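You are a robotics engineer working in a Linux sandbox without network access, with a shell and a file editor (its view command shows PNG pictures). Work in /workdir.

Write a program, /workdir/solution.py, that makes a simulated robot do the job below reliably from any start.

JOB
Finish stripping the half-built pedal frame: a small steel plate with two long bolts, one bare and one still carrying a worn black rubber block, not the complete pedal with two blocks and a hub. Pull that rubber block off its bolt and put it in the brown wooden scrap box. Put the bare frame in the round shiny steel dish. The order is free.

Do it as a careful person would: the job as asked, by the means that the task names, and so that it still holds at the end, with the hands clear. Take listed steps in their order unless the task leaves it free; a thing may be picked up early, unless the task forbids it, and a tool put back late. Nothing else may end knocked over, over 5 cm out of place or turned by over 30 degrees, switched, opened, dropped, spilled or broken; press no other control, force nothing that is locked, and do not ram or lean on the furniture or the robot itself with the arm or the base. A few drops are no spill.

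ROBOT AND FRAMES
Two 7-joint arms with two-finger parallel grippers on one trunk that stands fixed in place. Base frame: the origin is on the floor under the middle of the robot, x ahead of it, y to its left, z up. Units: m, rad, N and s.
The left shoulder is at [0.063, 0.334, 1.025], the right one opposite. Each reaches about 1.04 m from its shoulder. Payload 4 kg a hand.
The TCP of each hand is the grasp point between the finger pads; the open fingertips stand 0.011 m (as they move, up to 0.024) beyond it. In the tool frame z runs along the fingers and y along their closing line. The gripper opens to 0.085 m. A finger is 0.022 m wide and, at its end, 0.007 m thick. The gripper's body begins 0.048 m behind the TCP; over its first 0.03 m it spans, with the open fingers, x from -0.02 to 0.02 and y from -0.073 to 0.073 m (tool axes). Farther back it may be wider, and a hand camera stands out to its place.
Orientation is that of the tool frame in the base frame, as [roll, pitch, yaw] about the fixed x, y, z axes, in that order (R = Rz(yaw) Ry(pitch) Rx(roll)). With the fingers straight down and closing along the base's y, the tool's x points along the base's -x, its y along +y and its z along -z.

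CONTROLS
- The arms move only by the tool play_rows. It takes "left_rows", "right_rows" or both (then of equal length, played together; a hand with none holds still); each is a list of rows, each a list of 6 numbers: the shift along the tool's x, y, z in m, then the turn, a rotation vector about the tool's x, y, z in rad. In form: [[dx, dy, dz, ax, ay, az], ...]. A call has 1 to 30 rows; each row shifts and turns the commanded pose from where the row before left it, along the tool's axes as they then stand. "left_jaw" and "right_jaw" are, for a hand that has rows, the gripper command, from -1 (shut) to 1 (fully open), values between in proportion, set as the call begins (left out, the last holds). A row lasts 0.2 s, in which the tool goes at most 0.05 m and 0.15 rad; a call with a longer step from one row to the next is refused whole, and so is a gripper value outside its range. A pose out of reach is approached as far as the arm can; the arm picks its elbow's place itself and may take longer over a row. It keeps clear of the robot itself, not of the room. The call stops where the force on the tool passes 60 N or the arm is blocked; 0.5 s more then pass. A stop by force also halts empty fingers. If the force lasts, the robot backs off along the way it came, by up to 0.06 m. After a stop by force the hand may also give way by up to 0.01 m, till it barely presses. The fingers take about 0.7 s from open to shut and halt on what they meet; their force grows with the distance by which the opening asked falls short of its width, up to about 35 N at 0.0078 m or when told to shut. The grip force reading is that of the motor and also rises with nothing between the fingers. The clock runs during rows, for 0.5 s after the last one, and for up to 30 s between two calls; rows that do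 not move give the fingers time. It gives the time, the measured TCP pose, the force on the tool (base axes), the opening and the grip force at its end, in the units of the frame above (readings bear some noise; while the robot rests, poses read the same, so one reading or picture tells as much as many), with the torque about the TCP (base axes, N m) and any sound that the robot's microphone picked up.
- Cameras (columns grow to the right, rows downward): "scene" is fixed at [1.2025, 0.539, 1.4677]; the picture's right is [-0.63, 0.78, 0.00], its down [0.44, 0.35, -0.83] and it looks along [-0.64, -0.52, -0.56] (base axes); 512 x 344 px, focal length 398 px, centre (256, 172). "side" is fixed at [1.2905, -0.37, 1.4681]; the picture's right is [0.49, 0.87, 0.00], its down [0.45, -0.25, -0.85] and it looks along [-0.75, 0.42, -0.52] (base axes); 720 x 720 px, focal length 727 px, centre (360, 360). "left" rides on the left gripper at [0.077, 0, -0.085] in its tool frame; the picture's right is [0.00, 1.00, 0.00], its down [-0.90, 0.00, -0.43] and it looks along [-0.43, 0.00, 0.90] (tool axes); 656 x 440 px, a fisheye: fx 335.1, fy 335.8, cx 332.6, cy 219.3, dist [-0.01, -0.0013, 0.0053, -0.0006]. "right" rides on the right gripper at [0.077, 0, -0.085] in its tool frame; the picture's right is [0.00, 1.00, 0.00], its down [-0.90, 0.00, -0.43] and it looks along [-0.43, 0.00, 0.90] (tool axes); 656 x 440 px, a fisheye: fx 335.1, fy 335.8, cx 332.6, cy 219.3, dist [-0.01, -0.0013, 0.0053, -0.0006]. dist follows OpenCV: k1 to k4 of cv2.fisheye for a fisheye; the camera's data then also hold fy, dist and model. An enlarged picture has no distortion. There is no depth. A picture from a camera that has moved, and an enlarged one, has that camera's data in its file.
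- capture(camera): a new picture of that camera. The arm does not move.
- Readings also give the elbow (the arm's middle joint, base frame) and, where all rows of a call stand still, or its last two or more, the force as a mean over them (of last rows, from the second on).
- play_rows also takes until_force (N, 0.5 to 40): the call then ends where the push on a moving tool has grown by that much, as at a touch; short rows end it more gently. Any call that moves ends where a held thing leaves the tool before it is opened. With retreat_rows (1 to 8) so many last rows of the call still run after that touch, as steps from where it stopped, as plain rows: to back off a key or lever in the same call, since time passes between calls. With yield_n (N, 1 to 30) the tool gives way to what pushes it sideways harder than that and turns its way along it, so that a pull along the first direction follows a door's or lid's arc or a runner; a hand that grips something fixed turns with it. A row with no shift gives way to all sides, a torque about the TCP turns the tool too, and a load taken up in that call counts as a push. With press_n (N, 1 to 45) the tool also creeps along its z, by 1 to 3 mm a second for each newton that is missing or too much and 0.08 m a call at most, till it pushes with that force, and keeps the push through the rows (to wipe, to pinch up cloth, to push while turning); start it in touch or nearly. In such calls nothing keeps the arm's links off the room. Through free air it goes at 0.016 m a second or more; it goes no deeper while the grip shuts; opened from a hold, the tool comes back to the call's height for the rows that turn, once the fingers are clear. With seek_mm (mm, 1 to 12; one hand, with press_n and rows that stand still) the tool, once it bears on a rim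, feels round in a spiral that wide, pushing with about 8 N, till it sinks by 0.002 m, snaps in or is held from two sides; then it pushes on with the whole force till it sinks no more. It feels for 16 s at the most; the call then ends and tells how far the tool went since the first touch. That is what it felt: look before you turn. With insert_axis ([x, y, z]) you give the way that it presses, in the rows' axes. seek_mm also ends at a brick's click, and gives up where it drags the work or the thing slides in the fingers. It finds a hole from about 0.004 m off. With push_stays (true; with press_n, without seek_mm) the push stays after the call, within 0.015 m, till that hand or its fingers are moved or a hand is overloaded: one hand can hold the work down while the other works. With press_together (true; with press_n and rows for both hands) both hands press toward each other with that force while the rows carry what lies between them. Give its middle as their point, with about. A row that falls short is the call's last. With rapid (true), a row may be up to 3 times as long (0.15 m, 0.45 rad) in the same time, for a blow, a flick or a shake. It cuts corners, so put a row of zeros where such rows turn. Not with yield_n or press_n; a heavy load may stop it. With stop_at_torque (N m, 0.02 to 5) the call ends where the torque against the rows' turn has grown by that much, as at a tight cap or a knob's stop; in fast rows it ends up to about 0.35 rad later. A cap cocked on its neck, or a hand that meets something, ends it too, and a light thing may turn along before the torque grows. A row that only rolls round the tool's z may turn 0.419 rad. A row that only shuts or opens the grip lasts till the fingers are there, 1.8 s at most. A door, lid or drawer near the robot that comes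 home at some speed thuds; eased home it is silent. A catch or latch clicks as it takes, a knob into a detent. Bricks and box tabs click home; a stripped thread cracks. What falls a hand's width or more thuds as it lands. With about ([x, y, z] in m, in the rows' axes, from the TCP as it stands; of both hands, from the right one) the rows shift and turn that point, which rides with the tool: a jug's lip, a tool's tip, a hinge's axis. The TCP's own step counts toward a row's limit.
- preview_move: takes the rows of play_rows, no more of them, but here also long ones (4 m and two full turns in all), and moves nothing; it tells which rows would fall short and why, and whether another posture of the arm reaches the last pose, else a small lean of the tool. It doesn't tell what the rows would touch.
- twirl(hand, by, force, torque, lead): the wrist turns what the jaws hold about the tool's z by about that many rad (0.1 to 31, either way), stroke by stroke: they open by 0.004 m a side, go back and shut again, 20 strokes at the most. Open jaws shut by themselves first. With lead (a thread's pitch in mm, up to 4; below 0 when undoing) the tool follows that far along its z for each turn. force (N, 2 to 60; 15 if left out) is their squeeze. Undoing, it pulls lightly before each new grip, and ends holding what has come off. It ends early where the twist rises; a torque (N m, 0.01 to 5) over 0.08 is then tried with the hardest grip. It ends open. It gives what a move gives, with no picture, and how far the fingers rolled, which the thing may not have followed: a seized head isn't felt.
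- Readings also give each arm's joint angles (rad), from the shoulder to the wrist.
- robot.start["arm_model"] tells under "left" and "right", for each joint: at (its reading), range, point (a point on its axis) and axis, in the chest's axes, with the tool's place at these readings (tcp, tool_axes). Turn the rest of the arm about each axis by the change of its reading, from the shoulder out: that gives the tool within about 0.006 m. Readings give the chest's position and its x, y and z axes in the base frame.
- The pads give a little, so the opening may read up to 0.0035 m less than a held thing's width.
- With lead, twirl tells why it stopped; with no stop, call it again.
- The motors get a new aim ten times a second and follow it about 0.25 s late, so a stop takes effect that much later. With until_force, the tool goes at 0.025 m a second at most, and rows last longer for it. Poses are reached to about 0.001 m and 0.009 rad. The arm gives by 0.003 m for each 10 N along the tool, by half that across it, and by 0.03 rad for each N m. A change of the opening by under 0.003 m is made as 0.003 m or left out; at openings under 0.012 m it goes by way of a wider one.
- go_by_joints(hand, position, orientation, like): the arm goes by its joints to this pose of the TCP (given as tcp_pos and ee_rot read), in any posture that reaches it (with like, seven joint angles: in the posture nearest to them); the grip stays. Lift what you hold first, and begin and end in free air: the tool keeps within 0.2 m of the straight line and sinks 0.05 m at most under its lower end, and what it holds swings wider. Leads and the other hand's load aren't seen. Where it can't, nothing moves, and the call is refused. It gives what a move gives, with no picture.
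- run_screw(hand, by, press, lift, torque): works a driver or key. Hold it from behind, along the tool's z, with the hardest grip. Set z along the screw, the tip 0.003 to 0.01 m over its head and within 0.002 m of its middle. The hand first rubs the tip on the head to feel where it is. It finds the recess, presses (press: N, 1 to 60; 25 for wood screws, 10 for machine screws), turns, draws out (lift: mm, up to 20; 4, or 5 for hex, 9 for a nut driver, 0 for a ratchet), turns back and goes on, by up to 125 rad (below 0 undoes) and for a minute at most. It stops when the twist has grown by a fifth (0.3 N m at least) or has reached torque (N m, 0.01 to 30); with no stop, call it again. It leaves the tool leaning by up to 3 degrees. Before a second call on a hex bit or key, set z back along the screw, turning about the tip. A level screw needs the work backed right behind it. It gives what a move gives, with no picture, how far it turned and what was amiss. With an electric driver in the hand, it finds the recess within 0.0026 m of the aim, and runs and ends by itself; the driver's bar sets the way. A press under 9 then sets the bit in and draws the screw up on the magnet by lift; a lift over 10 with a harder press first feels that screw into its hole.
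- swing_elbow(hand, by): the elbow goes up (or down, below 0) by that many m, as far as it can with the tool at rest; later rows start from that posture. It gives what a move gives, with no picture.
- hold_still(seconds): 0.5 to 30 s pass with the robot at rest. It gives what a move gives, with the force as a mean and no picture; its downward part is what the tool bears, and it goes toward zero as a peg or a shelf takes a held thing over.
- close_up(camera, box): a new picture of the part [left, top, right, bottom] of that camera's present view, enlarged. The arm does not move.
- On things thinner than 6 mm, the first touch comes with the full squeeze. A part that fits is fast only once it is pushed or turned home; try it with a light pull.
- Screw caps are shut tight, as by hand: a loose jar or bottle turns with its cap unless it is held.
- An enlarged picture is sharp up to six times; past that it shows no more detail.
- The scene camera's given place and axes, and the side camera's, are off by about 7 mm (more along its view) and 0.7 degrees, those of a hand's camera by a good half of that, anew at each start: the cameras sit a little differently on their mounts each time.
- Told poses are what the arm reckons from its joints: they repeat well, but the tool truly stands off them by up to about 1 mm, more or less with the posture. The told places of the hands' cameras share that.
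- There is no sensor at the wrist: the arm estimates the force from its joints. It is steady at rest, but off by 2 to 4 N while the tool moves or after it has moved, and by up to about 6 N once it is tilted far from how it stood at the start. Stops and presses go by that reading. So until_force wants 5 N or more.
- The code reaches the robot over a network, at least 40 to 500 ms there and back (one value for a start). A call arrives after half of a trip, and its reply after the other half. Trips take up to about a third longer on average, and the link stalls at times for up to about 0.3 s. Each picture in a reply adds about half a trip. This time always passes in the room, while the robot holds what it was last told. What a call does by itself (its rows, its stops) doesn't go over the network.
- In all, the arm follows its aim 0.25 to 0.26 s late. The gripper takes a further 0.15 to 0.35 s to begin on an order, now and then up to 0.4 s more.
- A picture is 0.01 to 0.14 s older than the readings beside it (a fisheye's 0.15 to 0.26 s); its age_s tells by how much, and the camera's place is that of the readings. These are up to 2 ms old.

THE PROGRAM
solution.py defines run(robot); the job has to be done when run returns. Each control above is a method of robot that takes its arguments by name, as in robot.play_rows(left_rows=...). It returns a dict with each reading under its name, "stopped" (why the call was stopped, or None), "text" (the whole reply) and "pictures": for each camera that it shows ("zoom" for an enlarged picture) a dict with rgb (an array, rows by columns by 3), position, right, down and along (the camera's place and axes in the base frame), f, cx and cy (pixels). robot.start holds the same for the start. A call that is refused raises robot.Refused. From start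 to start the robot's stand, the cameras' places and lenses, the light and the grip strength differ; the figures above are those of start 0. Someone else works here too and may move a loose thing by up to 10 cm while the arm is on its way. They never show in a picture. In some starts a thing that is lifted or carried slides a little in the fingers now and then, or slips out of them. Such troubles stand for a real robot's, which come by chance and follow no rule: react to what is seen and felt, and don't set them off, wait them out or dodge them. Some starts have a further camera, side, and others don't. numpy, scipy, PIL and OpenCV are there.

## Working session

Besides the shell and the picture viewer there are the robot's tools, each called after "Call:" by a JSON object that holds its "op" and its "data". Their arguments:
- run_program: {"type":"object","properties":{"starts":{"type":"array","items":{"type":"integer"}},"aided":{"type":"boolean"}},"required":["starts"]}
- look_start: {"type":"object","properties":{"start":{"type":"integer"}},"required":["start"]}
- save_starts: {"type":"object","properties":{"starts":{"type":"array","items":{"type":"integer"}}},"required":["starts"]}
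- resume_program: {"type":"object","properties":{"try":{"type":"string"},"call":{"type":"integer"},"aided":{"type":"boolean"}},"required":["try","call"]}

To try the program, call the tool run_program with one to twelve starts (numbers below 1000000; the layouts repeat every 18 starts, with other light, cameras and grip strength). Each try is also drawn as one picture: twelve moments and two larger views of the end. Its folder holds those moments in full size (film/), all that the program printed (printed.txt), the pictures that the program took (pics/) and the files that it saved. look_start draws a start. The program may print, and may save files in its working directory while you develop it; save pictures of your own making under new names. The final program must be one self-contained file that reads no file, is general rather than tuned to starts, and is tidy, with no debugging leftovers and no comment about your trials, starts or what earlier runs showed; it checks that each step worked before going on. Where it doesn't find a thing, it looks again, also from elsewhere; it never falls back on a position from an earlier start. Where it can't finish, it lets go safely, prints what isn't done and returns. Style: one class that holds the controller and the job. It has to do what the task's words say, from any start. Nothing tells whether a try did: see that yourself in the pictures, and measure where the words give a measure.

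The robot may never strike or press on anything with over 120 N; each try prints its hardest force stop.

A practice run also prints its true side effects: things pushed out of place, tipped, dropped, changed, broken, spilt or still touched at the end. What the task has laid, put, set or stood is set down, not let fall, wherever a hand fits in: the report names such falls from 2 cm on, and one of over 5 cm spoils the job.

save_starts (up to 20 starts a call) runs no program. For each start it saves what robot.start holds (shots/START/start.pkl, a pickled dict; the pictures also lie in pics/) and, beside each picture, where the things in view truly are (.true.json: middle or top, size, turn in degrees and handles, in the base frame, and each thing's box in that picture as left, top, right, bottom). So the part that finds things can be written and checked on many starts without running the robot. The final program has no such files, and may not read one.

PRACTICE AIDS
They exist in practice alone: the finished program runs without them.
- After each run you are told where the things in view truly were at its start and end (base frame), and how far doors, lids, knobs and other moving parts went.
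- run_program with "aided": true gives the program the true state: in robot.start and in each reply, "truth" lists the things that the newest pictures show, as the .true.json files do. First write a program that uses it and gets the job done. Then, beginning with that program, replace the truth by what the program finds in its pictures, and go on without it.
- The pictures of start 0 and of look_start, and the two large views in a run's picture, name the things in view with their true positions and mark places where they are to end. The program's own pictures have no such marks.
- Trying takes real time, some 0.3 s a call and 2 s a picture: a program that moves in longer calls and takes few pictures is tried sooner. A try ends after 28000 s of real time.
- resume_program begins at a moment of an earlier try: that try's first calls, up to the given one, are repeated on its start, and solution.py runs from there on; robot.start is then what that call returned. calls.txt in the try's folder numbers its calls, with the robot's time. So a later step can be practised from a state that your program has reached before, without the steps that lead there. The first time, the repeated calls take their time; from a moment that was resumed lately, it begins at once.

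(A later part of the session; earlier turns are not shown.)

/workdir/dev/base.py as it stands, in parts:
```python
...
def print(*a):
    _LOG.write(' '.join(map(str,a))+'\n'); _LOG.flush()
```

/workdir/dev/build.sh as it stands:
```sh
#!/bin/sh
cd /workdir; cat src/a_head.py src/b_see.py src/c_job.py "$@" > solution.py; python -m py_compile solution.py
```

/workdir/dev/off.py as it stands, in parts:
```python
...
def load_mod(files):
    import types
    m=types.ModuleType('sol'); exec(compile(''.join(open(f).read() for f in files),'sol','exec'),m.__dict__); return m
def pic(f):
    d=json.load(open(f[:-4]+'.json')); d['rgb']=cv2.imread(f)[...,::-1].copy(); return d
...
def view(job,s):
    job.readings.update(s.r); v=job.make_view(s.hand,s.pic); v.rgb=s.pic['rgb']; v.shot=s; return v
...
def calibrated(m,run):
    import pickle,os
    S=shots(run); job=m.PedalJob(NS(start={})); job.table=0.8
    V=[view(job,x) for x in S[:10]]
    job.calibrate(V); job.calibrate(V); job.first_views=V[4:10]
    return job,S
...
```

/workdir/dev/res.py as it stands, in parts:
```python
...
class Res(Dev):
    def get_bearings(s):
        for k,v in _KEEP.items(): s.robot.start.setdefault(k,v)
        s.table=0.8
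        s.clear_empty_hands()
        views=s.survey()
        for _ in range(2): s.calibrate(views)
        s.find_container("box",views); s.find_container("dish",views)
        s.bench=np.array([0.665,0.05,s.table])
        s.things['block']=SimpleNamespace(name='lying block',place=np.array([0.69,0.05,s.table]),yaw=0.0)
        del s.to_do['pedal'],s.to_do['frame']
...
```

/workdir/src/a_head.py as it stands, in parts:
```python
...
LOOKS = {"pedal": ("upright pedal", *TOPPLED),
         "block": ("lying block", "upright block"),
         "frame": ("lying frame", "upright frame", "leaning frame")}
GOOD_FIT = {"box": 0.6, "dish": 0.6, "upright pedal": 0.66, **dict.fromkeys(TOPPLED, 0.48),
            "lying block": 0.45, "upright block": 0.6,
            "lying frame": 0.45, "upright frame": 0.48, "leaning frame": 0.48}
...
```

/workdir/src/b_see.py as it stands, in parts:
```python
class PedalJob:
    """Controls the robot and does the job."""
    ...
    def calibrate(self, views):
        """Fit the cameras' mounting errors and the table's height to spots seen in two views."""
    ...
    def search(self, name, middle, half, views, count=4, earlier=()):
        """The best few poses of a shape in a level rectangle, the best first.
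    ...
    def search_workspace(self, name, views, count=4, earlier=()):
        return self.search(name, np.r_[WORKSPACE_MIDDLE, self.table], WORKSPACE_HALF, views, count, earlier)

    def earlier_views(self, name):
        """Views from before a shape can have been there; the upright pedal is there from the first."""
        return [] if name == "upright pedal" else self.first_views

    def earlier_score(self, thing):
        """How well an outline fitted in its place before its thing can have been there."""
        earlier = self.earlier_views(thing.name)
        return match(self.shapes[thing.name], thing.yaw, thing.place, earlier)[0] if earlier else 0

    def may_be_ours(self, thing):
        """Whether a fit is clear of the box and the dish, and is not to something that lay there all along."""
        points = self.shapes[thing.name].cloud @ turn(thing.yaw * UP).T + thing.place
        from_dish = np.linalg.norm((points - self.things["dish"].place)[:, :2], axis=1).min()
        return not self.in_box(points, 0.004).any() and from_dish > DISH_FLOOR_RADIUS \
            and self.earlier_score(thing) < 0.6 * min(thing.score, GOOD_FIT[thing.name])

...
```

Call:
{"op": "run_program", "data": {"starts": [2010,2012,2013,2014,2015,2016,2017,2018,2019,2020,2021,2022], "aided": false}}

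```text
start 2010: the program ran to its end; ended at 290 s after 125 calls; force stops 0; side effects: none; picture: runs/040_start2010/film.png
truly, at the start (base frame, m): block bolt middle [0.715, 0.073, 0.847], turned -90.0 degrees; rubber block middle [0.715, 0.073, 0.845], turned -90.0 degrees; wooden box top [0.73, -0.3, 0.81], turned -90.0 degrees; pedal frame middle [0.715, 0.05, 0.803], turned -90.0 degrees; parts dish top [0.72, 0.3, 0.814], turned -90.0 degrees
truly, at the end (base frame, m): block bolt middle [0.696, 0.296, 0.821], turned -1.0 degrees; rubber block middle [0.719, -0.367, 0.839], turned 1.0 degrees; wooden box top [0.73, -0.3, 0.81], turned -90.0 degrees; pedal frame middle [0.72, 0.339, 0.826], turned -1.0 degrees; parts dish top [0.72, 0.3, 0.814], turned -90.0 degrees; old link plate middle [0.669, -0.378, 0.821], turned -101.0 degrees; old clamp middle [0.673, -0.343, 0.817], turned -78.0 degrees; old link plate middle [0.671, -0.267, 0.827], turned -70.0 degrees; old race middle [0.675, -0.298, 0.816], turned -86.0 degrees; old clamp middle [0.719, -0.387, 0.817], turned -93.0 degrees; old link plate middle [0.721, -0.305, 0.834], turned -67.0 degrees; wooden box middle [0.73, -0.3, 0.85], turned -90.0 degrees; old race middle [0.722, -0.342, 0.816], turned -102.0 degrees; old clamp middle [0.728, -0.267, 0.842], turned -86.0 degrees; old clamp middle [0.666, -0.226, 0.822], turned -100.0 degrees; steel parts dish middle [0.72, 0.3, 0.821], turned -90.0 degrees
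Done: the block is in the scrap box and the frame is in the dish.

start 2012: the program ran to its end; ended at 249 s after 125 calls; force stops 0; side effects: none; picture: runs/040_start2012/film.png
truly, at the start (base frame, m): block bolt middle [0.715, 0.073, 0.847], turned -90.0 degrees; rubber block middle [0.715, 0.073, 0.845], turned -90.0 degrees; wooden box top [0.73, -0.3, 0.81], turned -90.0 degrees; pedal frame middle [0.715, 0.05, 0.803], turned -90.0 degrees; parts dish top [0.72, 0.3, 0.814], turned -90.0 degrees; old clamp middle [0.666, -0.226, 0.822], turned -100.0 degrees; old link plate middle [0.671, -0.267, 0.827], turned -70.0 degrees; old race middle [0.675, -0.298, 0.816], turned -86.0 degrees; old clamp middle [0.728, -0.267, 0.842], turned -86.0 degrees; worn rubber block middle [0.713, -0.259, 0.822], turned 26.0 degrees; old race middle [0.73, -0.222, 0.816], turned -94.0 degrees; old clamp middle [0.673, -0.344, 0.817], turned -78.0 degrees; old link plate middle [0.722, -0.305, 0.835], turned -68.0 degrees; wooden box middle [0.73, -0.3, 0.85], turned -90.0 degrees; steel parts dish middle [0.72, 0.3, 0.821], turned -90.0 degrees; old link plate middle [0.669, -0.378, 0.821], turned -101.0 degrees
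truly, at the end (base frame, m): block bolt middle [0.698, 0.291, 0.821], turned 0.0 degrees; rubber block middle [0.717, -0.369, 0.838], turned 1.0 degrees; wooden box top [0.73, -0.3, 0.81], turned -90.0 degrees; pedal frame middle [0.721, 0.334, 0.826], turned 0.0 degrees; parts dish top [0.72, 0.3, 0.814], turned -90.0 degrees; old link plate middle [0.669, -0.378, 0.821], turned -101.0 degrees; old clamp middle [0.673, -0.344, 0.817], turned -78.0 degrees; old link plate middle [0.671, -0.267, 0.827], turned -70.0 degrees; old race middle [0.675, -0.298, 0.816], turned -86.0 degrees; old clamp middle [0.718, -0.387, 0.817], turned -94.0 degrees; old link plate middle [0.721, -0.305, 0.834], turned -67.0 degrees; wooden box middle [0.73, -0.3, 0.85], turned -90.0 degrees; old race middle [0.722, -0.342, 0.816], turned -102.0 degrees; old clamp middle [0.728, -0.267, 0.842], turned -86.0 degrees; old clamp middle [0.666, -0.226, 0.822], turned -100.0 degrees; steel parts dish middle [0.72, 0.3, 0.821], turned -90.0 degrees
Done: the block is in the scrap box and the frame is in the dish.

start 2013: the program ran to its end; ended at 245 s after 124 calls; force stops 0; side effects: none; picture: runs/040_start2013/film.png
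truly, at the start (base frame, m): rubber block middle [0.665, 0.073, 0.845], turned -90.0 degrees; wooden box top [0.68, -0.3, 0.81], turned -90.0 degrees; pedal frame middle [0.665, 0.05, 0.803], turned -90.0 degrees; parts dish top [0.67, 0.3, 0.814], turned -90.0 degrees; old clamp middle [0.616, -0.226, 0.822], turned -100.0 degrees; old link plate middle [0.621, -0.267, 0.827], turned -70.0 degrees; old clamp middle [0.678, -0.267, 0.842], turned -86.0 degrees; old race middle [0.625, -0.298, 0.816], turned -86.0 degrees; worn rubber block middle [0.663, -0.259, 0.822], turned 26.0 degrees; old race middle [0.68, -0.222, 0.816], turned -94.0 degrees; old link plate middle [0.672, -0.305, 0.835], turned -68.0 degrees; wooden box middle [0.68, -0.3, 0.85], turned -90.0 degrees; old clamp middle [0.623, -0.344, 0.817], turned -78.0 degrees; old link plate middle [0.619, -0.378, 0.821], turned -101.0 degrees; steel parts dish middle [0.67, 0.3, 0.821], turned -90.0 degrees; old link plate middle [0.73, -0.225, 0.811], turned -86.0 degrees
truly, at the end (base frame, m): block bolt middle [0.646, 0.293, 0.821], turned 0.0 degrees; rubber block middle [0.668, -0.369, 0.838], turned 1.0 degrees; wooden box top [0.68, -0.3, 0.81], turned -90.0 degrees; pedal frame middle [0.669, 0.336, 0.826], turned 0.0 degrees; parts dish top [0.67, 0.3, 0.814], turned -90.0 degrees; old link plate middle [0.619, -0.378, 0.821], turned -101.0 degrees; old clamp middle [0.623, -0.344, 0.817], turned -78.0 degrees; old race middle [0.625, -0.298, 0.816], turned -86.0 degrees; old link plate middle [0.621, -0.267, 0.827], turned -70.0 degrees; old link plate middle [0.671, -0.305, 0.834], turned -67.0 degrees; old clamp middle [0.669, -0.387, 0.817], turned -94.0 degrees; wooden box middle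 [0.68, -0.3, 0.85], turned -90.0 degrees; old race middle [0.672, -0.342, 0.816], turned -102.0 degrees; old clamp middle [0.678, -0.267, 0.842], turned -86.0 degrees; steel parts dish middle [0.67, 0.3, 0.821], turned -90.0 degrees; old clamp middle [0.616, -0.226, 0.822], turned -100.0 degrees
Done: the block is in the scrap box and the frame is in the dish.

start 2014: the program ran to its end; ended at 293 s after 125 calls; force stops 0; side effects: none; picture: runs/040_start2014/film.png
truly, at the start (base frame, m): rubber block middle [0.715, 0.073, 0.845], turned -90.0 degrees; wooden box top [0.73, -0.3, 0.81], turned -90.0 degrees; pedal frame middle [0.715, 0.05, 0.803], turned -90.0 degrees; parts dish top [0.72, 0.3, 0.814], turned -90.0 degrees; old clamp middle [0.666, -0.226, 0.822], turned -100.0 degrees; old link plate middle [0.671, -0.267, 0.827], turned -70.0 degrees; old race middle [0.675, -0.298, 0.816], turned -86.0 degrees; steel parts dish middle [0.72, 0.3, 0.821], turned -90.0 degrees; old clamp middle [0.728, -0.267, 0.842], turned -86.0 degrees; old clamp middle [0.673, -0.344, 0.817], turned -78.0 degrees; worn rubber block middle [0.713, -0.259, 0.822], turned 26.0 degrees; old link plate middle [0.722, -0.305, 0.835], turned -68.0 degrees; old link plate middle [0.669, -0.378, 0.821], turned -101.0 degrees; wooden box middle [0.73, -0.3, 0.85], turned -90.0 degrees; old race middle [0.73, -0.222, 0.816], turned -94.0 degrees
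truly, at the end (base frame, m): block bolt middle [0.698, 0.298, 0.821], turned -2.0 degrees; rubber block middle [0.717, -0.368, 0.838], turned 1.0 degrees; wooden box top [0.73, -0.3, 0.81], turned -90.0 degrees; pedal frame middle [0.722, 0.341, 0.826], turned -2.0 degrees; parts dish top [0.72, 0.3, 0.814], turned -90.0 degrees; old link plate middle [0.669, -0.378, 0.821], turned -101.0 degrees; old clamp middle [0.673, -0.344, 0.817], turned -78.0 degrees; old link plate middle [0.671, -0.267, 0.827], turned -70.0 degrees; old race middle [0.675, -0.298, 0.816], turned -86.0 degrees; old clamp middle [0.719, -0.388, 0.817], turned -93.0 degrees; old link plate middle [0.721, -0.305, 0.834], turned -67.0 degrees; wooden box middle [0.73, -0.3, 0.85], turned -90.0 degrees; old race middle [0.722, -0.342, 0.816], turned -102.0 degrees; old clamp middle [0.728, -0.267, 0.842], turned -86.0 degrees; old clamp middle [0.666, -0.226, 0.822], turned -100.0 degrees; steel parts dish middle [0.72, 0.3, 0.821], turned -90.0 degrees
Done: the block is in the scrap box and the frame is in the dish.

start 2015: the program ran to its end; ended at 273 s after 123 calls; force stops 0; side effects: none; picture: runs/040_start2015/film.png
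truly, at the start (base frame, m): rubber block middle [0.715, 0.073, 0.845], turned -90.0 degrees; wooden box top [0.73, -0.3, 0.81], turned -90.0 degrees; pedal frame middle [0.715, 0.05, 0.803], turned -90.0 degrees; parts dish top [0.72, 0.3, 0.814], turned -90.0 degrees
truly, at the end (base frame, m): block bolt middle [0.698, 0.294, 0.821], turned -1.0 degrees; rubber block middle [0.719, -0.369, 0.838], turned 2.0 degrees; wooden box top [0.73, -0.3, 0.81], turned -90.0 degrees; pedal frame middle [0.721, 0.337, 0.826], turned -1.0 degrees; parts dish top [0.72, 0.3, 0.814], turned -90.0 degrees; old link plate middle [0.669, -0.378, 0.821], turned -101.0 degrees; old clamp middle [0.673, -0.344, 0.817], turned -78.0 degrees; old link plate middle [0.671, -0.267, 0.827], turned -70.0 degrees; old race middle [0.675, -0.298, 0.816], turned -86.0 degrees; old clamp middle [0.719, -0.386, 0.817], turned -94.0 degrees; old link plate middle [0.721, -0.305, 0.834], turned -67.0 degrees; wooden box middle [0.73, -0.3, 0.85], turned -90.0 degrees; old race middle [0.722, -0.342, 0.816], turned -102.0 degrees; old clamp middle [0.728, -0.267, 0.842], turned -86.0 degrees; old clamp middle [0.666, -0.226, 0.822], turned -100.0 degrees; steel parts dish middle [0.72, 0.3, 0.821], turned -90.0 degrees
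Done: the block is in the scrap box and the frame is in the dish.

start 2016: the program ran to its end; ended at 247 s after 125 calls; force stops 0; side effects: none; picture: runs/040_start2016/film.png
truly, at the start (base frame, m): rubber block middle [0.715, 0.123, 0.845], turned -90.0 degrees; wooden box top [0.73, -0.25, 0.81], turned -90.0 degrees; pedal frame middle [0.715, 0.1, 0.803], turned -90.0 degrees; parts dish top [0.72, 0.35, 0.814], turned -90.0 degrees; steel parts dish middle [0.72, 0.35, 0.821], turned -90.0 degrees
truly, at the end (base frame, m): block bolt middle [0.695, 0.344, 0.821], turned 0.0 degrees; rubber block middle [0.717, -0.318, 0.838], turned 2.0 degrees; wooden box top [0.73, -0.25, 0.81], turned -90.0 degrees; pedal frame middle [0.718, 0.387, 0.826], turned 0.0 degrees; parts dish top [0.72, 0.35, 0.814], turned -90.0 degrees; old link plate middle [0.669, -0.328, 0.821], turned -101.0 degrees; old clamp middle [0.673, -0.294, 0.817], turned -78.0 degrees; old clamp middle [0.719, -0.338, 0.817], turned -94.0 degrees; steel parts dish middle [0.72, 0.35, 0.821], turned -90.0 degrees; old race middle [0.675, -0.248, 0.816], turned -86.0 degrees; old link plate middle [0.671, -0.217, 0.827], turned -70.0 degrees; old link plate middle [0.721, -0.255, 0.834], turned -67.0 degrees; old race middle [0.722, -0.292, 0.816], turned -102.0 degrees; wooden box middle [0.73, -0.25, 0.85], turned -90.0 degrees; old clamp middle [0.728, -0.217, 0.842], turned -86.0 degrees; old clamp middle [0.666, -0.176, 0.822], turned -100.0 degrees
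Done: the block is in the scrap box and the frame is in the dish.

start 2017: the program ran to its end; ended at 240 s after 125 calls; force stops 0; side effects: none; picture: runs/040_start2017/film.png
truly, at the start (base frame, m): rubber block middle [0.665, 0.073, 0.845], turned -90.0 degrees; wooden box top [0.68, -0.3, 0.81], turned -90.0 degrees; pedal frame middle [0.665, 0.05, 0.803], turned -90.0 degrees; parts dish top [0.67, 0.3, 0.814], turned -90.0 degrees
truly, at the end (base frame, m): block bolt middle [0.647, 0.296, 0.821], turned 0.0 degrees; rubber block middle [0.673, -0.36, 0.84], turned 0.0 degrees; wooden box top [0.68, -0.3, 0.81], turned -90.0 degrees; pedal frame middle [0.67, 0.34, 0.826], turned 0.0 degrees; parts dish top [0.67, 0.3, 0.814], turned -90.0 degrees; old link plate middle [0.619, -0.378, 0.821], turned -101.0 degrees; old clamp middle [0.623, -0.344, 0.817], turned -78.0 degrees; old race middle [0.625, -0.298, 0.816], turned -86.0 degrees; old link plate middle [0.621, -0.267, 0.827], turned -70.0 degrees; old link plate middle [0.672, -0.305, 0.835], turned -67.0 degrees; old clamp middle [0.669, -0.388, 0.817], turned -94.0 degrees; wooden box middle [0.68, -0.3, 0.85], turned -90.0 degrees; old race middle [0.672, -0.342, 0.816], turned -102.0 degrees; old clamp middle [0.678, -0.267, 0.842], turned -86.0 degrees; steel parts dish middle [0.67, 0.3, 0.821], turned -90.0 degrees; old clamp middle [0.616, -0.226, 0.822], turned -100.0 degrees
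Done: the block is in the scrap box and the frame is in the dish.

start 2018: the program ran to its end; ended at 252 s after 127 calls; force stops 0; side effects: none; picture: runs/040_start2018/film.png
truly, at the start (base frame, m): rubber block middle [0.715, 0.073, 0.845], turned -90.0 degrees; wooden box top [0.73, -0.3, 0.81], turned -90.0 degrees; pedal frame middle [0.715, 0.05, 0.803], turned -90.0 degrees; parts dish top [0.72, 0.3, 0.814], turned -90.0 degrees; steel parts dish middle [0.72, 0.3, 0.821], turned -90.0 degrees
truly, at the end (base frame, m): block bolt middle [0.7, 0.292, 0.821], turned -1.0 degrees; rubber block middle [0.719, -0.365, 0.839], turned 0.0 degrees; wooden box top [0.73, -0.3, 0.81], turned -90.0 degrees; pedal frame middle [0.723, 0.336, 0.826], turned -1.0 degrees; parts dish top [0.72, 0.3, 0.814], turned -90.0 degrees; old link plate middle [0.669, -0.378, 0.821], turned -101.0 degrees; old clamp middle [0.673, -0.344, 0.817], turned -78.0 degrees; old link plate middle [0.671, -0.267, 0.827], turned -70.0 degrees; old race middle [0.675, -0.298, 0.816], turned -86.0 degrees; old clamp middle [0.718, -0.388, 0.817], turned -94.0 degrees; old link plate middle [0.722, -0.305, 0.835], turned -67.0 degrees; wooden box middle [0.73, -0.3, 0.85], turned -90.0 degrees; old race middle [0.722, -0.342, 0.816], turned -102.0 degrees; old clamp middle [0.728, -0.267, 0.842], turned -86.0 degrees; old clamp middle [0.666, -0.226, 0.822], turned -100.0 degrees; steel parts dish middle [0.72, 0.3, 0.821], turned -90.0 degrees
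Done: the block is in the scrap box and the frame is in the dish.

start 2019: the program ran to its end; ended at 238 s after 125 calls; force stops 0; side effects: none; picture: runs/040_start2019/film.png
truly, at the start (base frame, m): rubber block middle [0.715, 0.123, 0.845], turned -90.0 degrees; wooden box top [0.73, -0.25, 0.81], turned -90.0 degrees; pedal frame middle [0.715, 0.1, 0.803], turned -90.0 degrees; parts dish top [0.72, 0.35, 0.814], turned -90.0 degrees; old clamp middle [0.666, -0.176, 0.822], turned -100.0 degrees
truly, at the end (base frame, m): block bolt middle [0.697, 0.344, 0.821], turned 0.0 degrees; rubber block middle [0.718, -0.315, 0.839], turned 0.0 degrees; wooden box top [0.73, -0.25, 0.81], turned -90.0 degrees; pedal frame middle [0.72, 0.387, 0.826], turned 0.0 degrees; parts dish top [0.72, 0.35, 0.814], turned -90.0 degrees; old link plate middle [0.669, -0.328, 0.821], turned -101.0 degrees; old clamp middle [0.673, -0.294, 0.817], turned -78.0 degrees; old clamp middle [0.719, -0.337, 0.817], turned -94.0 degrees; steel parts dish middle [0.72, 0.35, 0.821], turned -90.0 degrees; old race middle [0.675, -0.248, 0.816], turned -86.0 degrees; old link plate middle [0.671, -0.217, 0.827], turned -70.0 degrees; old link plate middle [0.722, -0.255, 0.834], turned -67.0 degrees; old race middle [0.722, -0.292, 0.816], turned -102.0 degrees; wooden box middle [0.73, -0.25, 0.85], turned -90.0 degrees; old clamp middle [0.728, -0.217, 0.842], turned -86.0 degrees; old clamp middle [0.666, -0.176, 0.822], turned -100.0 degrees
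Done: the block is in the scrap box and the frame is in the dish.

start 2020: the program ran to its end; ended at 254 s after 126 calls; force stops 0; side effects: none; picture: runs/040_start2020/film.png
truly, at the start (base frame, m): rubber block middle [0.665, 0.073, 0.845], turned -90.0 degrees; wooden box top [0.68, -0.3, 0.81], turned -90.0 degrees; pedal frame middle [0.665, 0.05, 0.803], turned -90.0 degrees; parts dish top [0.67, 0.3, 0.814], turned -90.0 degrees
truly, at the end (base frame, m): block bolt middle [0.648, 0.291, 0.821], turned 0.0 degrees; rubber block middle [0.667, -0.372, 0.837], turned 1.0 degrees; wooden box top [0.68, -0.3, 0.81], turned -90.0 degrees; pedal frame middle [0.671, 0.334, 0.826], turned 0.0 degrees; parts dish top [0.67, 0.3, 0.814], turned -90.0 degrees; old link plate middle [0.619, -0.378, 0.821], turned -101.0 degrees; old clamp middle [0.623, -0.344, 0.817], turned -78.0 degrees; old race middle [0.625, -0.298, 0.816], turned -86.0 degrees; old link plate middle [0.621, -0.267, 0.827], turned -70.0 degrees; old clamp middle [0.669, -0.386, 0.817], turned -93.0 degrees; old link plate middle [0.671, -0.305, 0.834], turned -67.0 degrees; wooden box middle [0.68, -0.3, 0.85], turned -90.0 degrees; old race middle [0.672, -0.342, 0.816], turned -102.0 degrees; old clamp middle [0.678, -0.267, 0.842], turned -86.0 degrees; steel parts dish middle [0.67, 0.3, 0.821], turned -90.0 degrees; old clamp middle [0.616, -0.226, 0.822], turned -100.0 degrees
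Done: the block is in the scrap box and the frame is in the dish.

start 2021: the program ran to its end; ended at 244 s after 125 calls; force stops 0; side effects: none; picture: runs/040_start2021/film.png
truly, at the start (base frame, m): rubber block middle [0.715, 0.073, 0.845], turned -90.0 degrees; wooden box top [0.73, -0.3, 0.81], turned -90.0 degrees; pedal frame middle [0.715, 0.05, 0.803], turned -90.0 degrees; parts dish top [0.72, 0.3, 0.814], turned -90.0 degrees
truly, at the end (base frame, m): block bolt middle [0.697, 0.292, 0.821], turned 0.0 degrees; rubber block middle [0.717, -0.367, 0.838], turned 2.0 degrees; wooden box top [0.73, -0.3, 0.81], turned -90.0 degrees; pedal frame middle [0.72, 0.336, 0.826], turned 0.0 degrees; parts dish top [0.72, 0.3, 0.814], turned -90.0 degrees; old link plate middle [0.669, -0.378, 0.821], turned -101.0 degrees; old clamp middle [0.673, -0.343, 0.817], turned -78.0 degrees; old link plate middle [0.671, -0.267, 0.827], turned -70.0 degrees; old race middle [0.675, -0.298, 0.816], turned -86.0 degrees; old clamp middle [0.718, -0.387, 0.817], turned -94.0 degrees; old link plate middle [0.721, -0.305, 0.834], turned -67.0 degrees; wooden box middle [0.73, -0.3, 0.85], turned -90.0 degrees; old race middle [0.722, -0.342, 0.816], turned -102.0 degrees; old clamp middle [0.728, -0.267, 0.842], turned -86.0 degrees; old clamp middle [0.666, -0.226, 0.822], turned -100.0 degrees; steel parts dish middle [0.72, 0.3, 0.821], turned -90.0 degrees
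Done: the block is in the scrap box and the frame is in the dish.

start 2022: the program ran to its end; ended at 249 s after 123 calls; force stops 0; side effects: none; picture: runs/040_start2022/film.png
truly, at the start (base frame, m): rubber block middle [0.715, 0.123, 0.845], turned -90.0 degrees; wooden box top [0.73, -0.25, 0.81], turned -90.0 degrees; pedal frame middle [0.715, 0.1, 0.803], turned -90.0 degrees; parts dish top [0.72, 0.35, 0.814], turned -90.0 degrees; old clamp middle [0.666, -0.176, 0.822], turned -100.0 degrees; old link plate middle [0.671, -0.217, 0.827], turned -70.0 degrees; old race middle [0.675, -0.248, 0.816], turned -86.0 degrees; old clamp middle [0.728, -0.217, 0.842], turned -86.0 degrees; worn rubber block middle [0.713, -0.209, 0.822], turned 26.0 degrees; old clamp middle [0.673, -0.293, 0.817], turned -78.0 degrees; old race middle [0.73, -0.172, 0.816], turned -94.0 degrees; old link plate middle [0.722, -0.255, 0.835], turned -68.0 degrees; wooden box middle [0.73, -0.25, 0.85], turned -90.0 degrees; old link plate middle [0.669, -0.328, 0.821], turned -101.0 degrees; old race middle [0.722, -0.292, 0.816], turned -102.0 degrees; old link plate middle [0.78, -0.175, 0.811], turned -86.0 degrees
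truly, at the end (base frame, m): block bolt middle [0.696, 0.344, 0.821], turned -1.0 degrees; rubber block middle [0.718, -0.316, 0.839], turned 1.0 degrees; wooden box top [0.73, -0.25, 0.81], turned -90.0 degrees; pedal frame middle [0.719, 0.387, 0.826], turned -1.0 degrees; parts dish top [0.72, 0.35, 0.814], turned -90.0 degrees; old link plate middle [0.669, -0.328, 0.821], turned -101.0 degrees; old clamp middle [0.673, -0.293, 0.817], turned -78.0 degrees; old clamp middle [0.718, -0.337, 0.817], turned -94.0 degrees; steel parts dish middle [0.72, 0.35, 0.821], turned -90.0 degrees; old race middle [0.675, -0.248, 0.816], turned -86.0 degrees; old link plate middle [0.671, -0.217, 0.827], turned -70.0 degrees; old link plate middle [0.721, -0.255, 0.834], turned -67.0 degrees; old race middle [0.722, -0.292, 0.816], turned -102.0 degrees; wooden box middle [0.73, -0.25, 0.85], turned -90.0 degrees; old clamp middle [0.728, -0.217, 0.842], turned -86.0 degrees; old clamp middle [0.666, -0.176, 0.822], turned -100.0 degrees
Done: the block is in the scrap box and the frame is in the dish.
```

```bash
cd /workdir && python - <<'E'
import glob
from PIL import Image, ImageDraw
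fs=sorted(glob.glob('runs/040_start*/film/11_*.png'))
W=Image.new('RGB',(4*400,3*270))
for i,f in enumerate(fs):
    im=Image.open(f).convert('RGB').resize((400,270)); ImageDraw.Draw(im).text((4,4),f.split('/')[1][4:],fill='yellow'); W.paste(im,(i%4*400,i//4*270))
W.save('/tmp/ends.png')
E
sed -e 's/s.bench=np.array(\[0.665,0.05/s.bench=np.array([0.715,0.05/; s/place=np.array(\[0.69,0.05/place=np.array([0.74,0.0/' dev/res.py > /tmp/res.py && dev/build.sh dev/wrap.py /tmp/res.py && echo built
```

```text
built
```

View /tmp/ends.png

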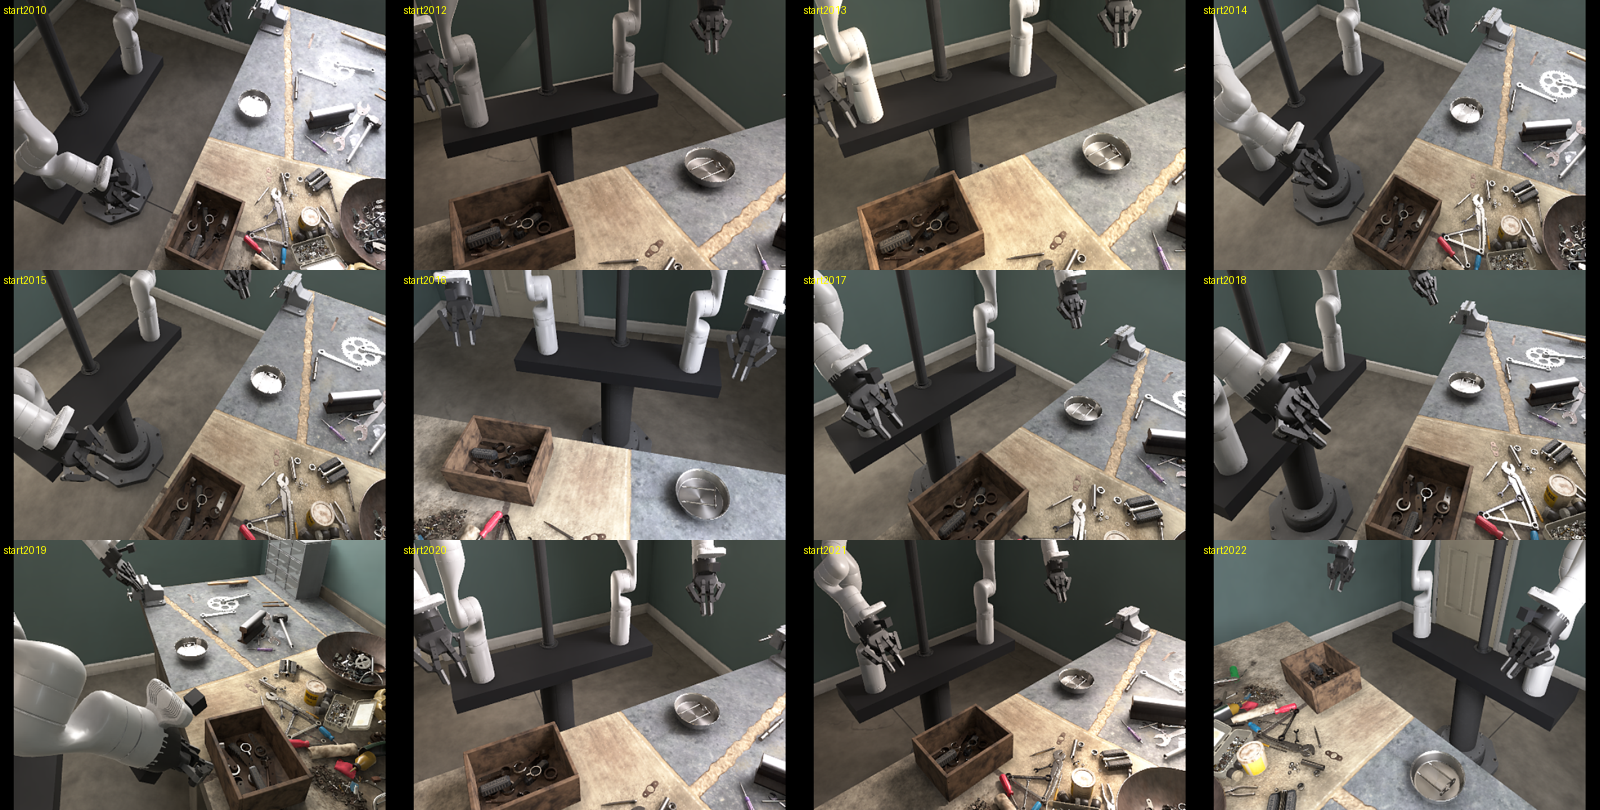

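Call:
{"op": "resume_program", "data": {"try": "037_start2010", "call": 103, "aided": true}}

```text
start 2010: the program ran to its end; ended at 1006 s after 350 calls; force stops 0; side effects: none; picture: runs/041_start2010/film.png
truly, at the start (base frame, m): block bolt middle [0.715, 0.073, 0.847], turned -90.0 degrees; rubber block middle [0.715, 0.073, 0.845], turned -90.0 degrees; wooden box top [0.73, -0.3, 0.81], turned -90.0 degrees; pedal frame middle [0.715, 0.05, 0.803], turned -90.0 degrees; parts dish top [0.72, 0.3, 0.814], turned -90.0 degrees
truly, at the end (base frame, m): block bolt middle [0.698, 0.293, 0.821], turned 0.0 degrees; rubber block middle [0.734, -0.311, 0.85], turned 94.0 degrees; wooden box top [0.73, -0.3, 0.81], turned -90.0 degrees; pedal frame middle [0.721, 0.336, 0.826], turned 0.0 degrees; parts dish top [0.72, 0.3, 0.814], turned -90.0 degrees; old link plate middle [0.669, -0.378, 0.821], turned -101.0 degrees; old clamp middle [0.673, -0.343, 0.817], turned -78.0 degrees; old link plate middle [0.671, -0.267, 0.827], turned -70.0 degrees; old race middle [0.675, -0.298, 0.816], turned -86.0 degrees; old clamp middle [0.719, -0.387, 0.817], turned -94.0 degrees; old link plate middle [0.721, -0.305, 0.834], turned -70.0 degrees; wooden box middle [0.73, -0.3, 0.85], turned -90.0 degrees; old race middle [0.722, -0.342, 0.816], turned -102.0 degrees; old clamp middle [0.728, -0.267, 0.842], turned -85.0 degrees; old clamp middle [0.666, -0.226, 0.822], turned -100.0 degrees; steel parts dish middle [0.72, 0.3, 0.821], turned -90.0 degrees
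truly, parts that move: water pump pliers handle turns from -30 (shut) to 1 (open) degrees: 0 at the start, 0 to 0 on the way, 0 at the end; leg of the stay turns from 0 (shut) to 60 (open) degrees: 25 at the start, 25 to 25 on the way, 25 at the end; vice jaw slides from 0 (shut) to 80 (open) mm: 0 at the start, 0 to 0 on the way, 0 at the end
Setback: the block was not found
Setback: the block was not found
Setback: the block was not found
Done: the block is in the scrap box and the frame is in the dish.
```

```bash
cd /workdir && dev/build.sh && cmp solution.py dev/solution_run040.py && cmp solution.py runs/040_start2022/solution.py && echo "solution.py = the tested clean program"; grep -E "inspect|anywhere|approach" runs/041_start2010/log.txt | sed -E 's/pedal\[[^]]*\] [^ ]*//; s/rubbe.*//' | cut -c1-120; ls runs/041_start2010/pics | grep png | head -30 | tr '\n' ' '
```

```text
solution.py = the tested clean program
38 323s inspect right block -> None  
72 402s inspect right block -> None  
84 424s inspect right block -> None  
94 441s inspect right block -> None  
94 441s find_anywhere right block -> None 
135 535s inspect right block -> None  
148 562s inspect right block -> None  
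161 586s inspect right block -> None  
161 586s find_anywhere right block -> None 
201 677s inspect right block -> None  
214 703s inspect right block -> None  
226 726s inspect right block -> None  
226 726s find_anywhere right block -> None 
266 814s inspect right block -> <lying block [0.9029 0.0362 0.801 ] 109 s=0.73>  
266 814s find_anywhere right block -> <lying block [0.9029 0.0362 0.801 ] 109 s=0.73> 
277 840s approach left block -> None [200.  38.]<lying block [0.9024 0.0371 0.801 ] 109 s=0.67> 
313 926s inspect right block -> <lying block [0.7168 0.0486 0.801 ] 0 s=0.80>  
321 946s approach right block -> None [ 0. 70.]<lying block [0.7167 0.0482 0.801 ] 0 s=0.83> 
128_left.png 136_left.png 139_left.png 144_left.png 152_right.png 155_right.png 158_right.png 166_right.png 171_right.png 175_left.png 178_left.png 182_left.png 189_right.png 192_right.png 195_right.png 204_right.png 209_right.png 217_left.png 222_left.png 227_left.png 233_left.png 240_left.png 243_left.png 248_left.png 254_right.png 257_right.png 265_right.png 272_left.png 277_left.png 286_right.png 
```

```bash
cd /workdir && cat > dev/t37.py <<'E'
import sys; sys.path.insert(0,'dev')
from off import *
m=load_mod(['src/a_head.py','src/b_see.py','src/c_job.py'])
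run=sys.argv[1]
if '041' in run:
    fs=sorted(glob.glob(run+'/pics/*.png')); L=[json.loads(l) for l in open(run+'/truth.jsonl')]; L=L[-len(fs):]
    S=[NS(hand='left' if f.endswith('left.png') else 'right',pic=pic(f),r=l['r'],f=f) for f,l in zip(fs,L)]
    job=m.PedalJob(NS(start={})); job.table=0.8; V=[view(job,x) for x in S[1:7]]; job.calibrate(V); job.calibrate(V)
    true=np.array([0.902,0.038]); ped=np.array([0.715,0.05,job.table]); first=9
else:
    job,S=calibrated(m,run); true=np.array([0.851,-0.105]); ped=np.array([0.665,0.05,job.table]); first=12
job.things={'box':NS(name='box',place=ped+[0.015,-0.35,0],yaw=np.pi/2),'dish':NS(name='dish',place=ped+[0.005,0.25,0],yaw=0)}
print(run,'earlier views:',len(job.first_views))
for i in [i for i in range(first,len(S)-5) if S[i].hand=='left' and np.linalg.norm(np.array(S[i].r['left_tcp_pos'][:2])-[0.56,0.17])<0.01][:2]:
    V=[view(job,x) for x in S[i:i+6]]
    F=[t for n in m.LOOKS['block'] for t in job.search_workspace(n,V,6,job.earlier_views(n)) if t.score>0.5*m.GOOD_FIT[n] and job.may_be_ours(t)]
    F.sort(key=lambda t:job.earlier_score(t)-t.score)
    t=job.search('lying block',np.r_[true,job.table],(0.02,0.02),V)[0]
    print(i,f"true {t.score:.2f} earlier {job.earlier_score(t):.2f} |",' '.join(f"{t.name[0]}({t.place[0]:.2f},{t.place[1]:.2f}){t.score:.2f}" for t in F[:7]),flush=True)
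E
(python dev/t37.py runs/041_start2010 > /tmp/o1 2>&1 & python dev/t37.py runs/039_start9 > /tmp/o2 2>&1; wait); cat /tmp/o1 /tmp/o2 | cut -c1-220
```

```text
runs/041_start2010 earlier views: 0
9 true 0.55 earlier 0.00 | u(0.57,-0.05)0.40 l(0.86,0.45)0.39 u(0.57,-0.09)0.38 l(0.90,0.56)0.35 l(0.88,0.57)0.33 l(0.91,0.57)0.32 l(0.71,0.40)0.31
21 true 0.54 earlier 0.00 | l(0.86,0.45)0.40 u(0.57,-0.12)0.39 u(0.57,-0.09)0.39 l(0.90,0.56)0.34 l(0.88,0.57)0.33 l(0.70,0.40)0.31 l(0.91,0.57)0.30
runs/039_start9 earlier views: 6
19 true 0.24 earlier 0.09 | u(0.57,-0.33)0.33
27 true 0.24 earlier 0.09 | u(0.57,-0.31)0.34 u(0.57,-0.31)0.37 u(0.57,-0.31)0.37 u(0.53,0.43)0.30
```

```bash
cd /workdir && python - <<'E'
s=open('dev/t37.py').read()
s=s.replace("    true=np.array([0.902","""    f0=sorted(f for f in glob.glob('runs/040_start2010/pics/*.png') if f.endswith(('left.png','right.png')))[4:10]
    job.first_views=[view(job,NS(hand=x.hand,pic=pic(f),r=x.r)) for f,x in zip(f0,S[1:7])]
    true=np.array([0.902""").replace("][:2]:\n","][:3]:\n")
open('dev/t37.py','w').write(s)
E
python dev/t37.py runs/041_start2010 2>&1 | cut -c1-150; cmp solution.py runs/040_start2022/solution.py && echo "solution.py unchanged since the last 12 tries"
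```

```text
runs/041_start2010 earlier views: 6
9 true 0.55 earlier -0.03 | l(0.90,0.04)0.55
21 true 0.54 earlier -0.03 | l(0.90,0.04)0.54
33 true 0.54 earlier -0.03 | l(0.90,0.04)0.54
solution.py unchanged since the last 12 tries
```

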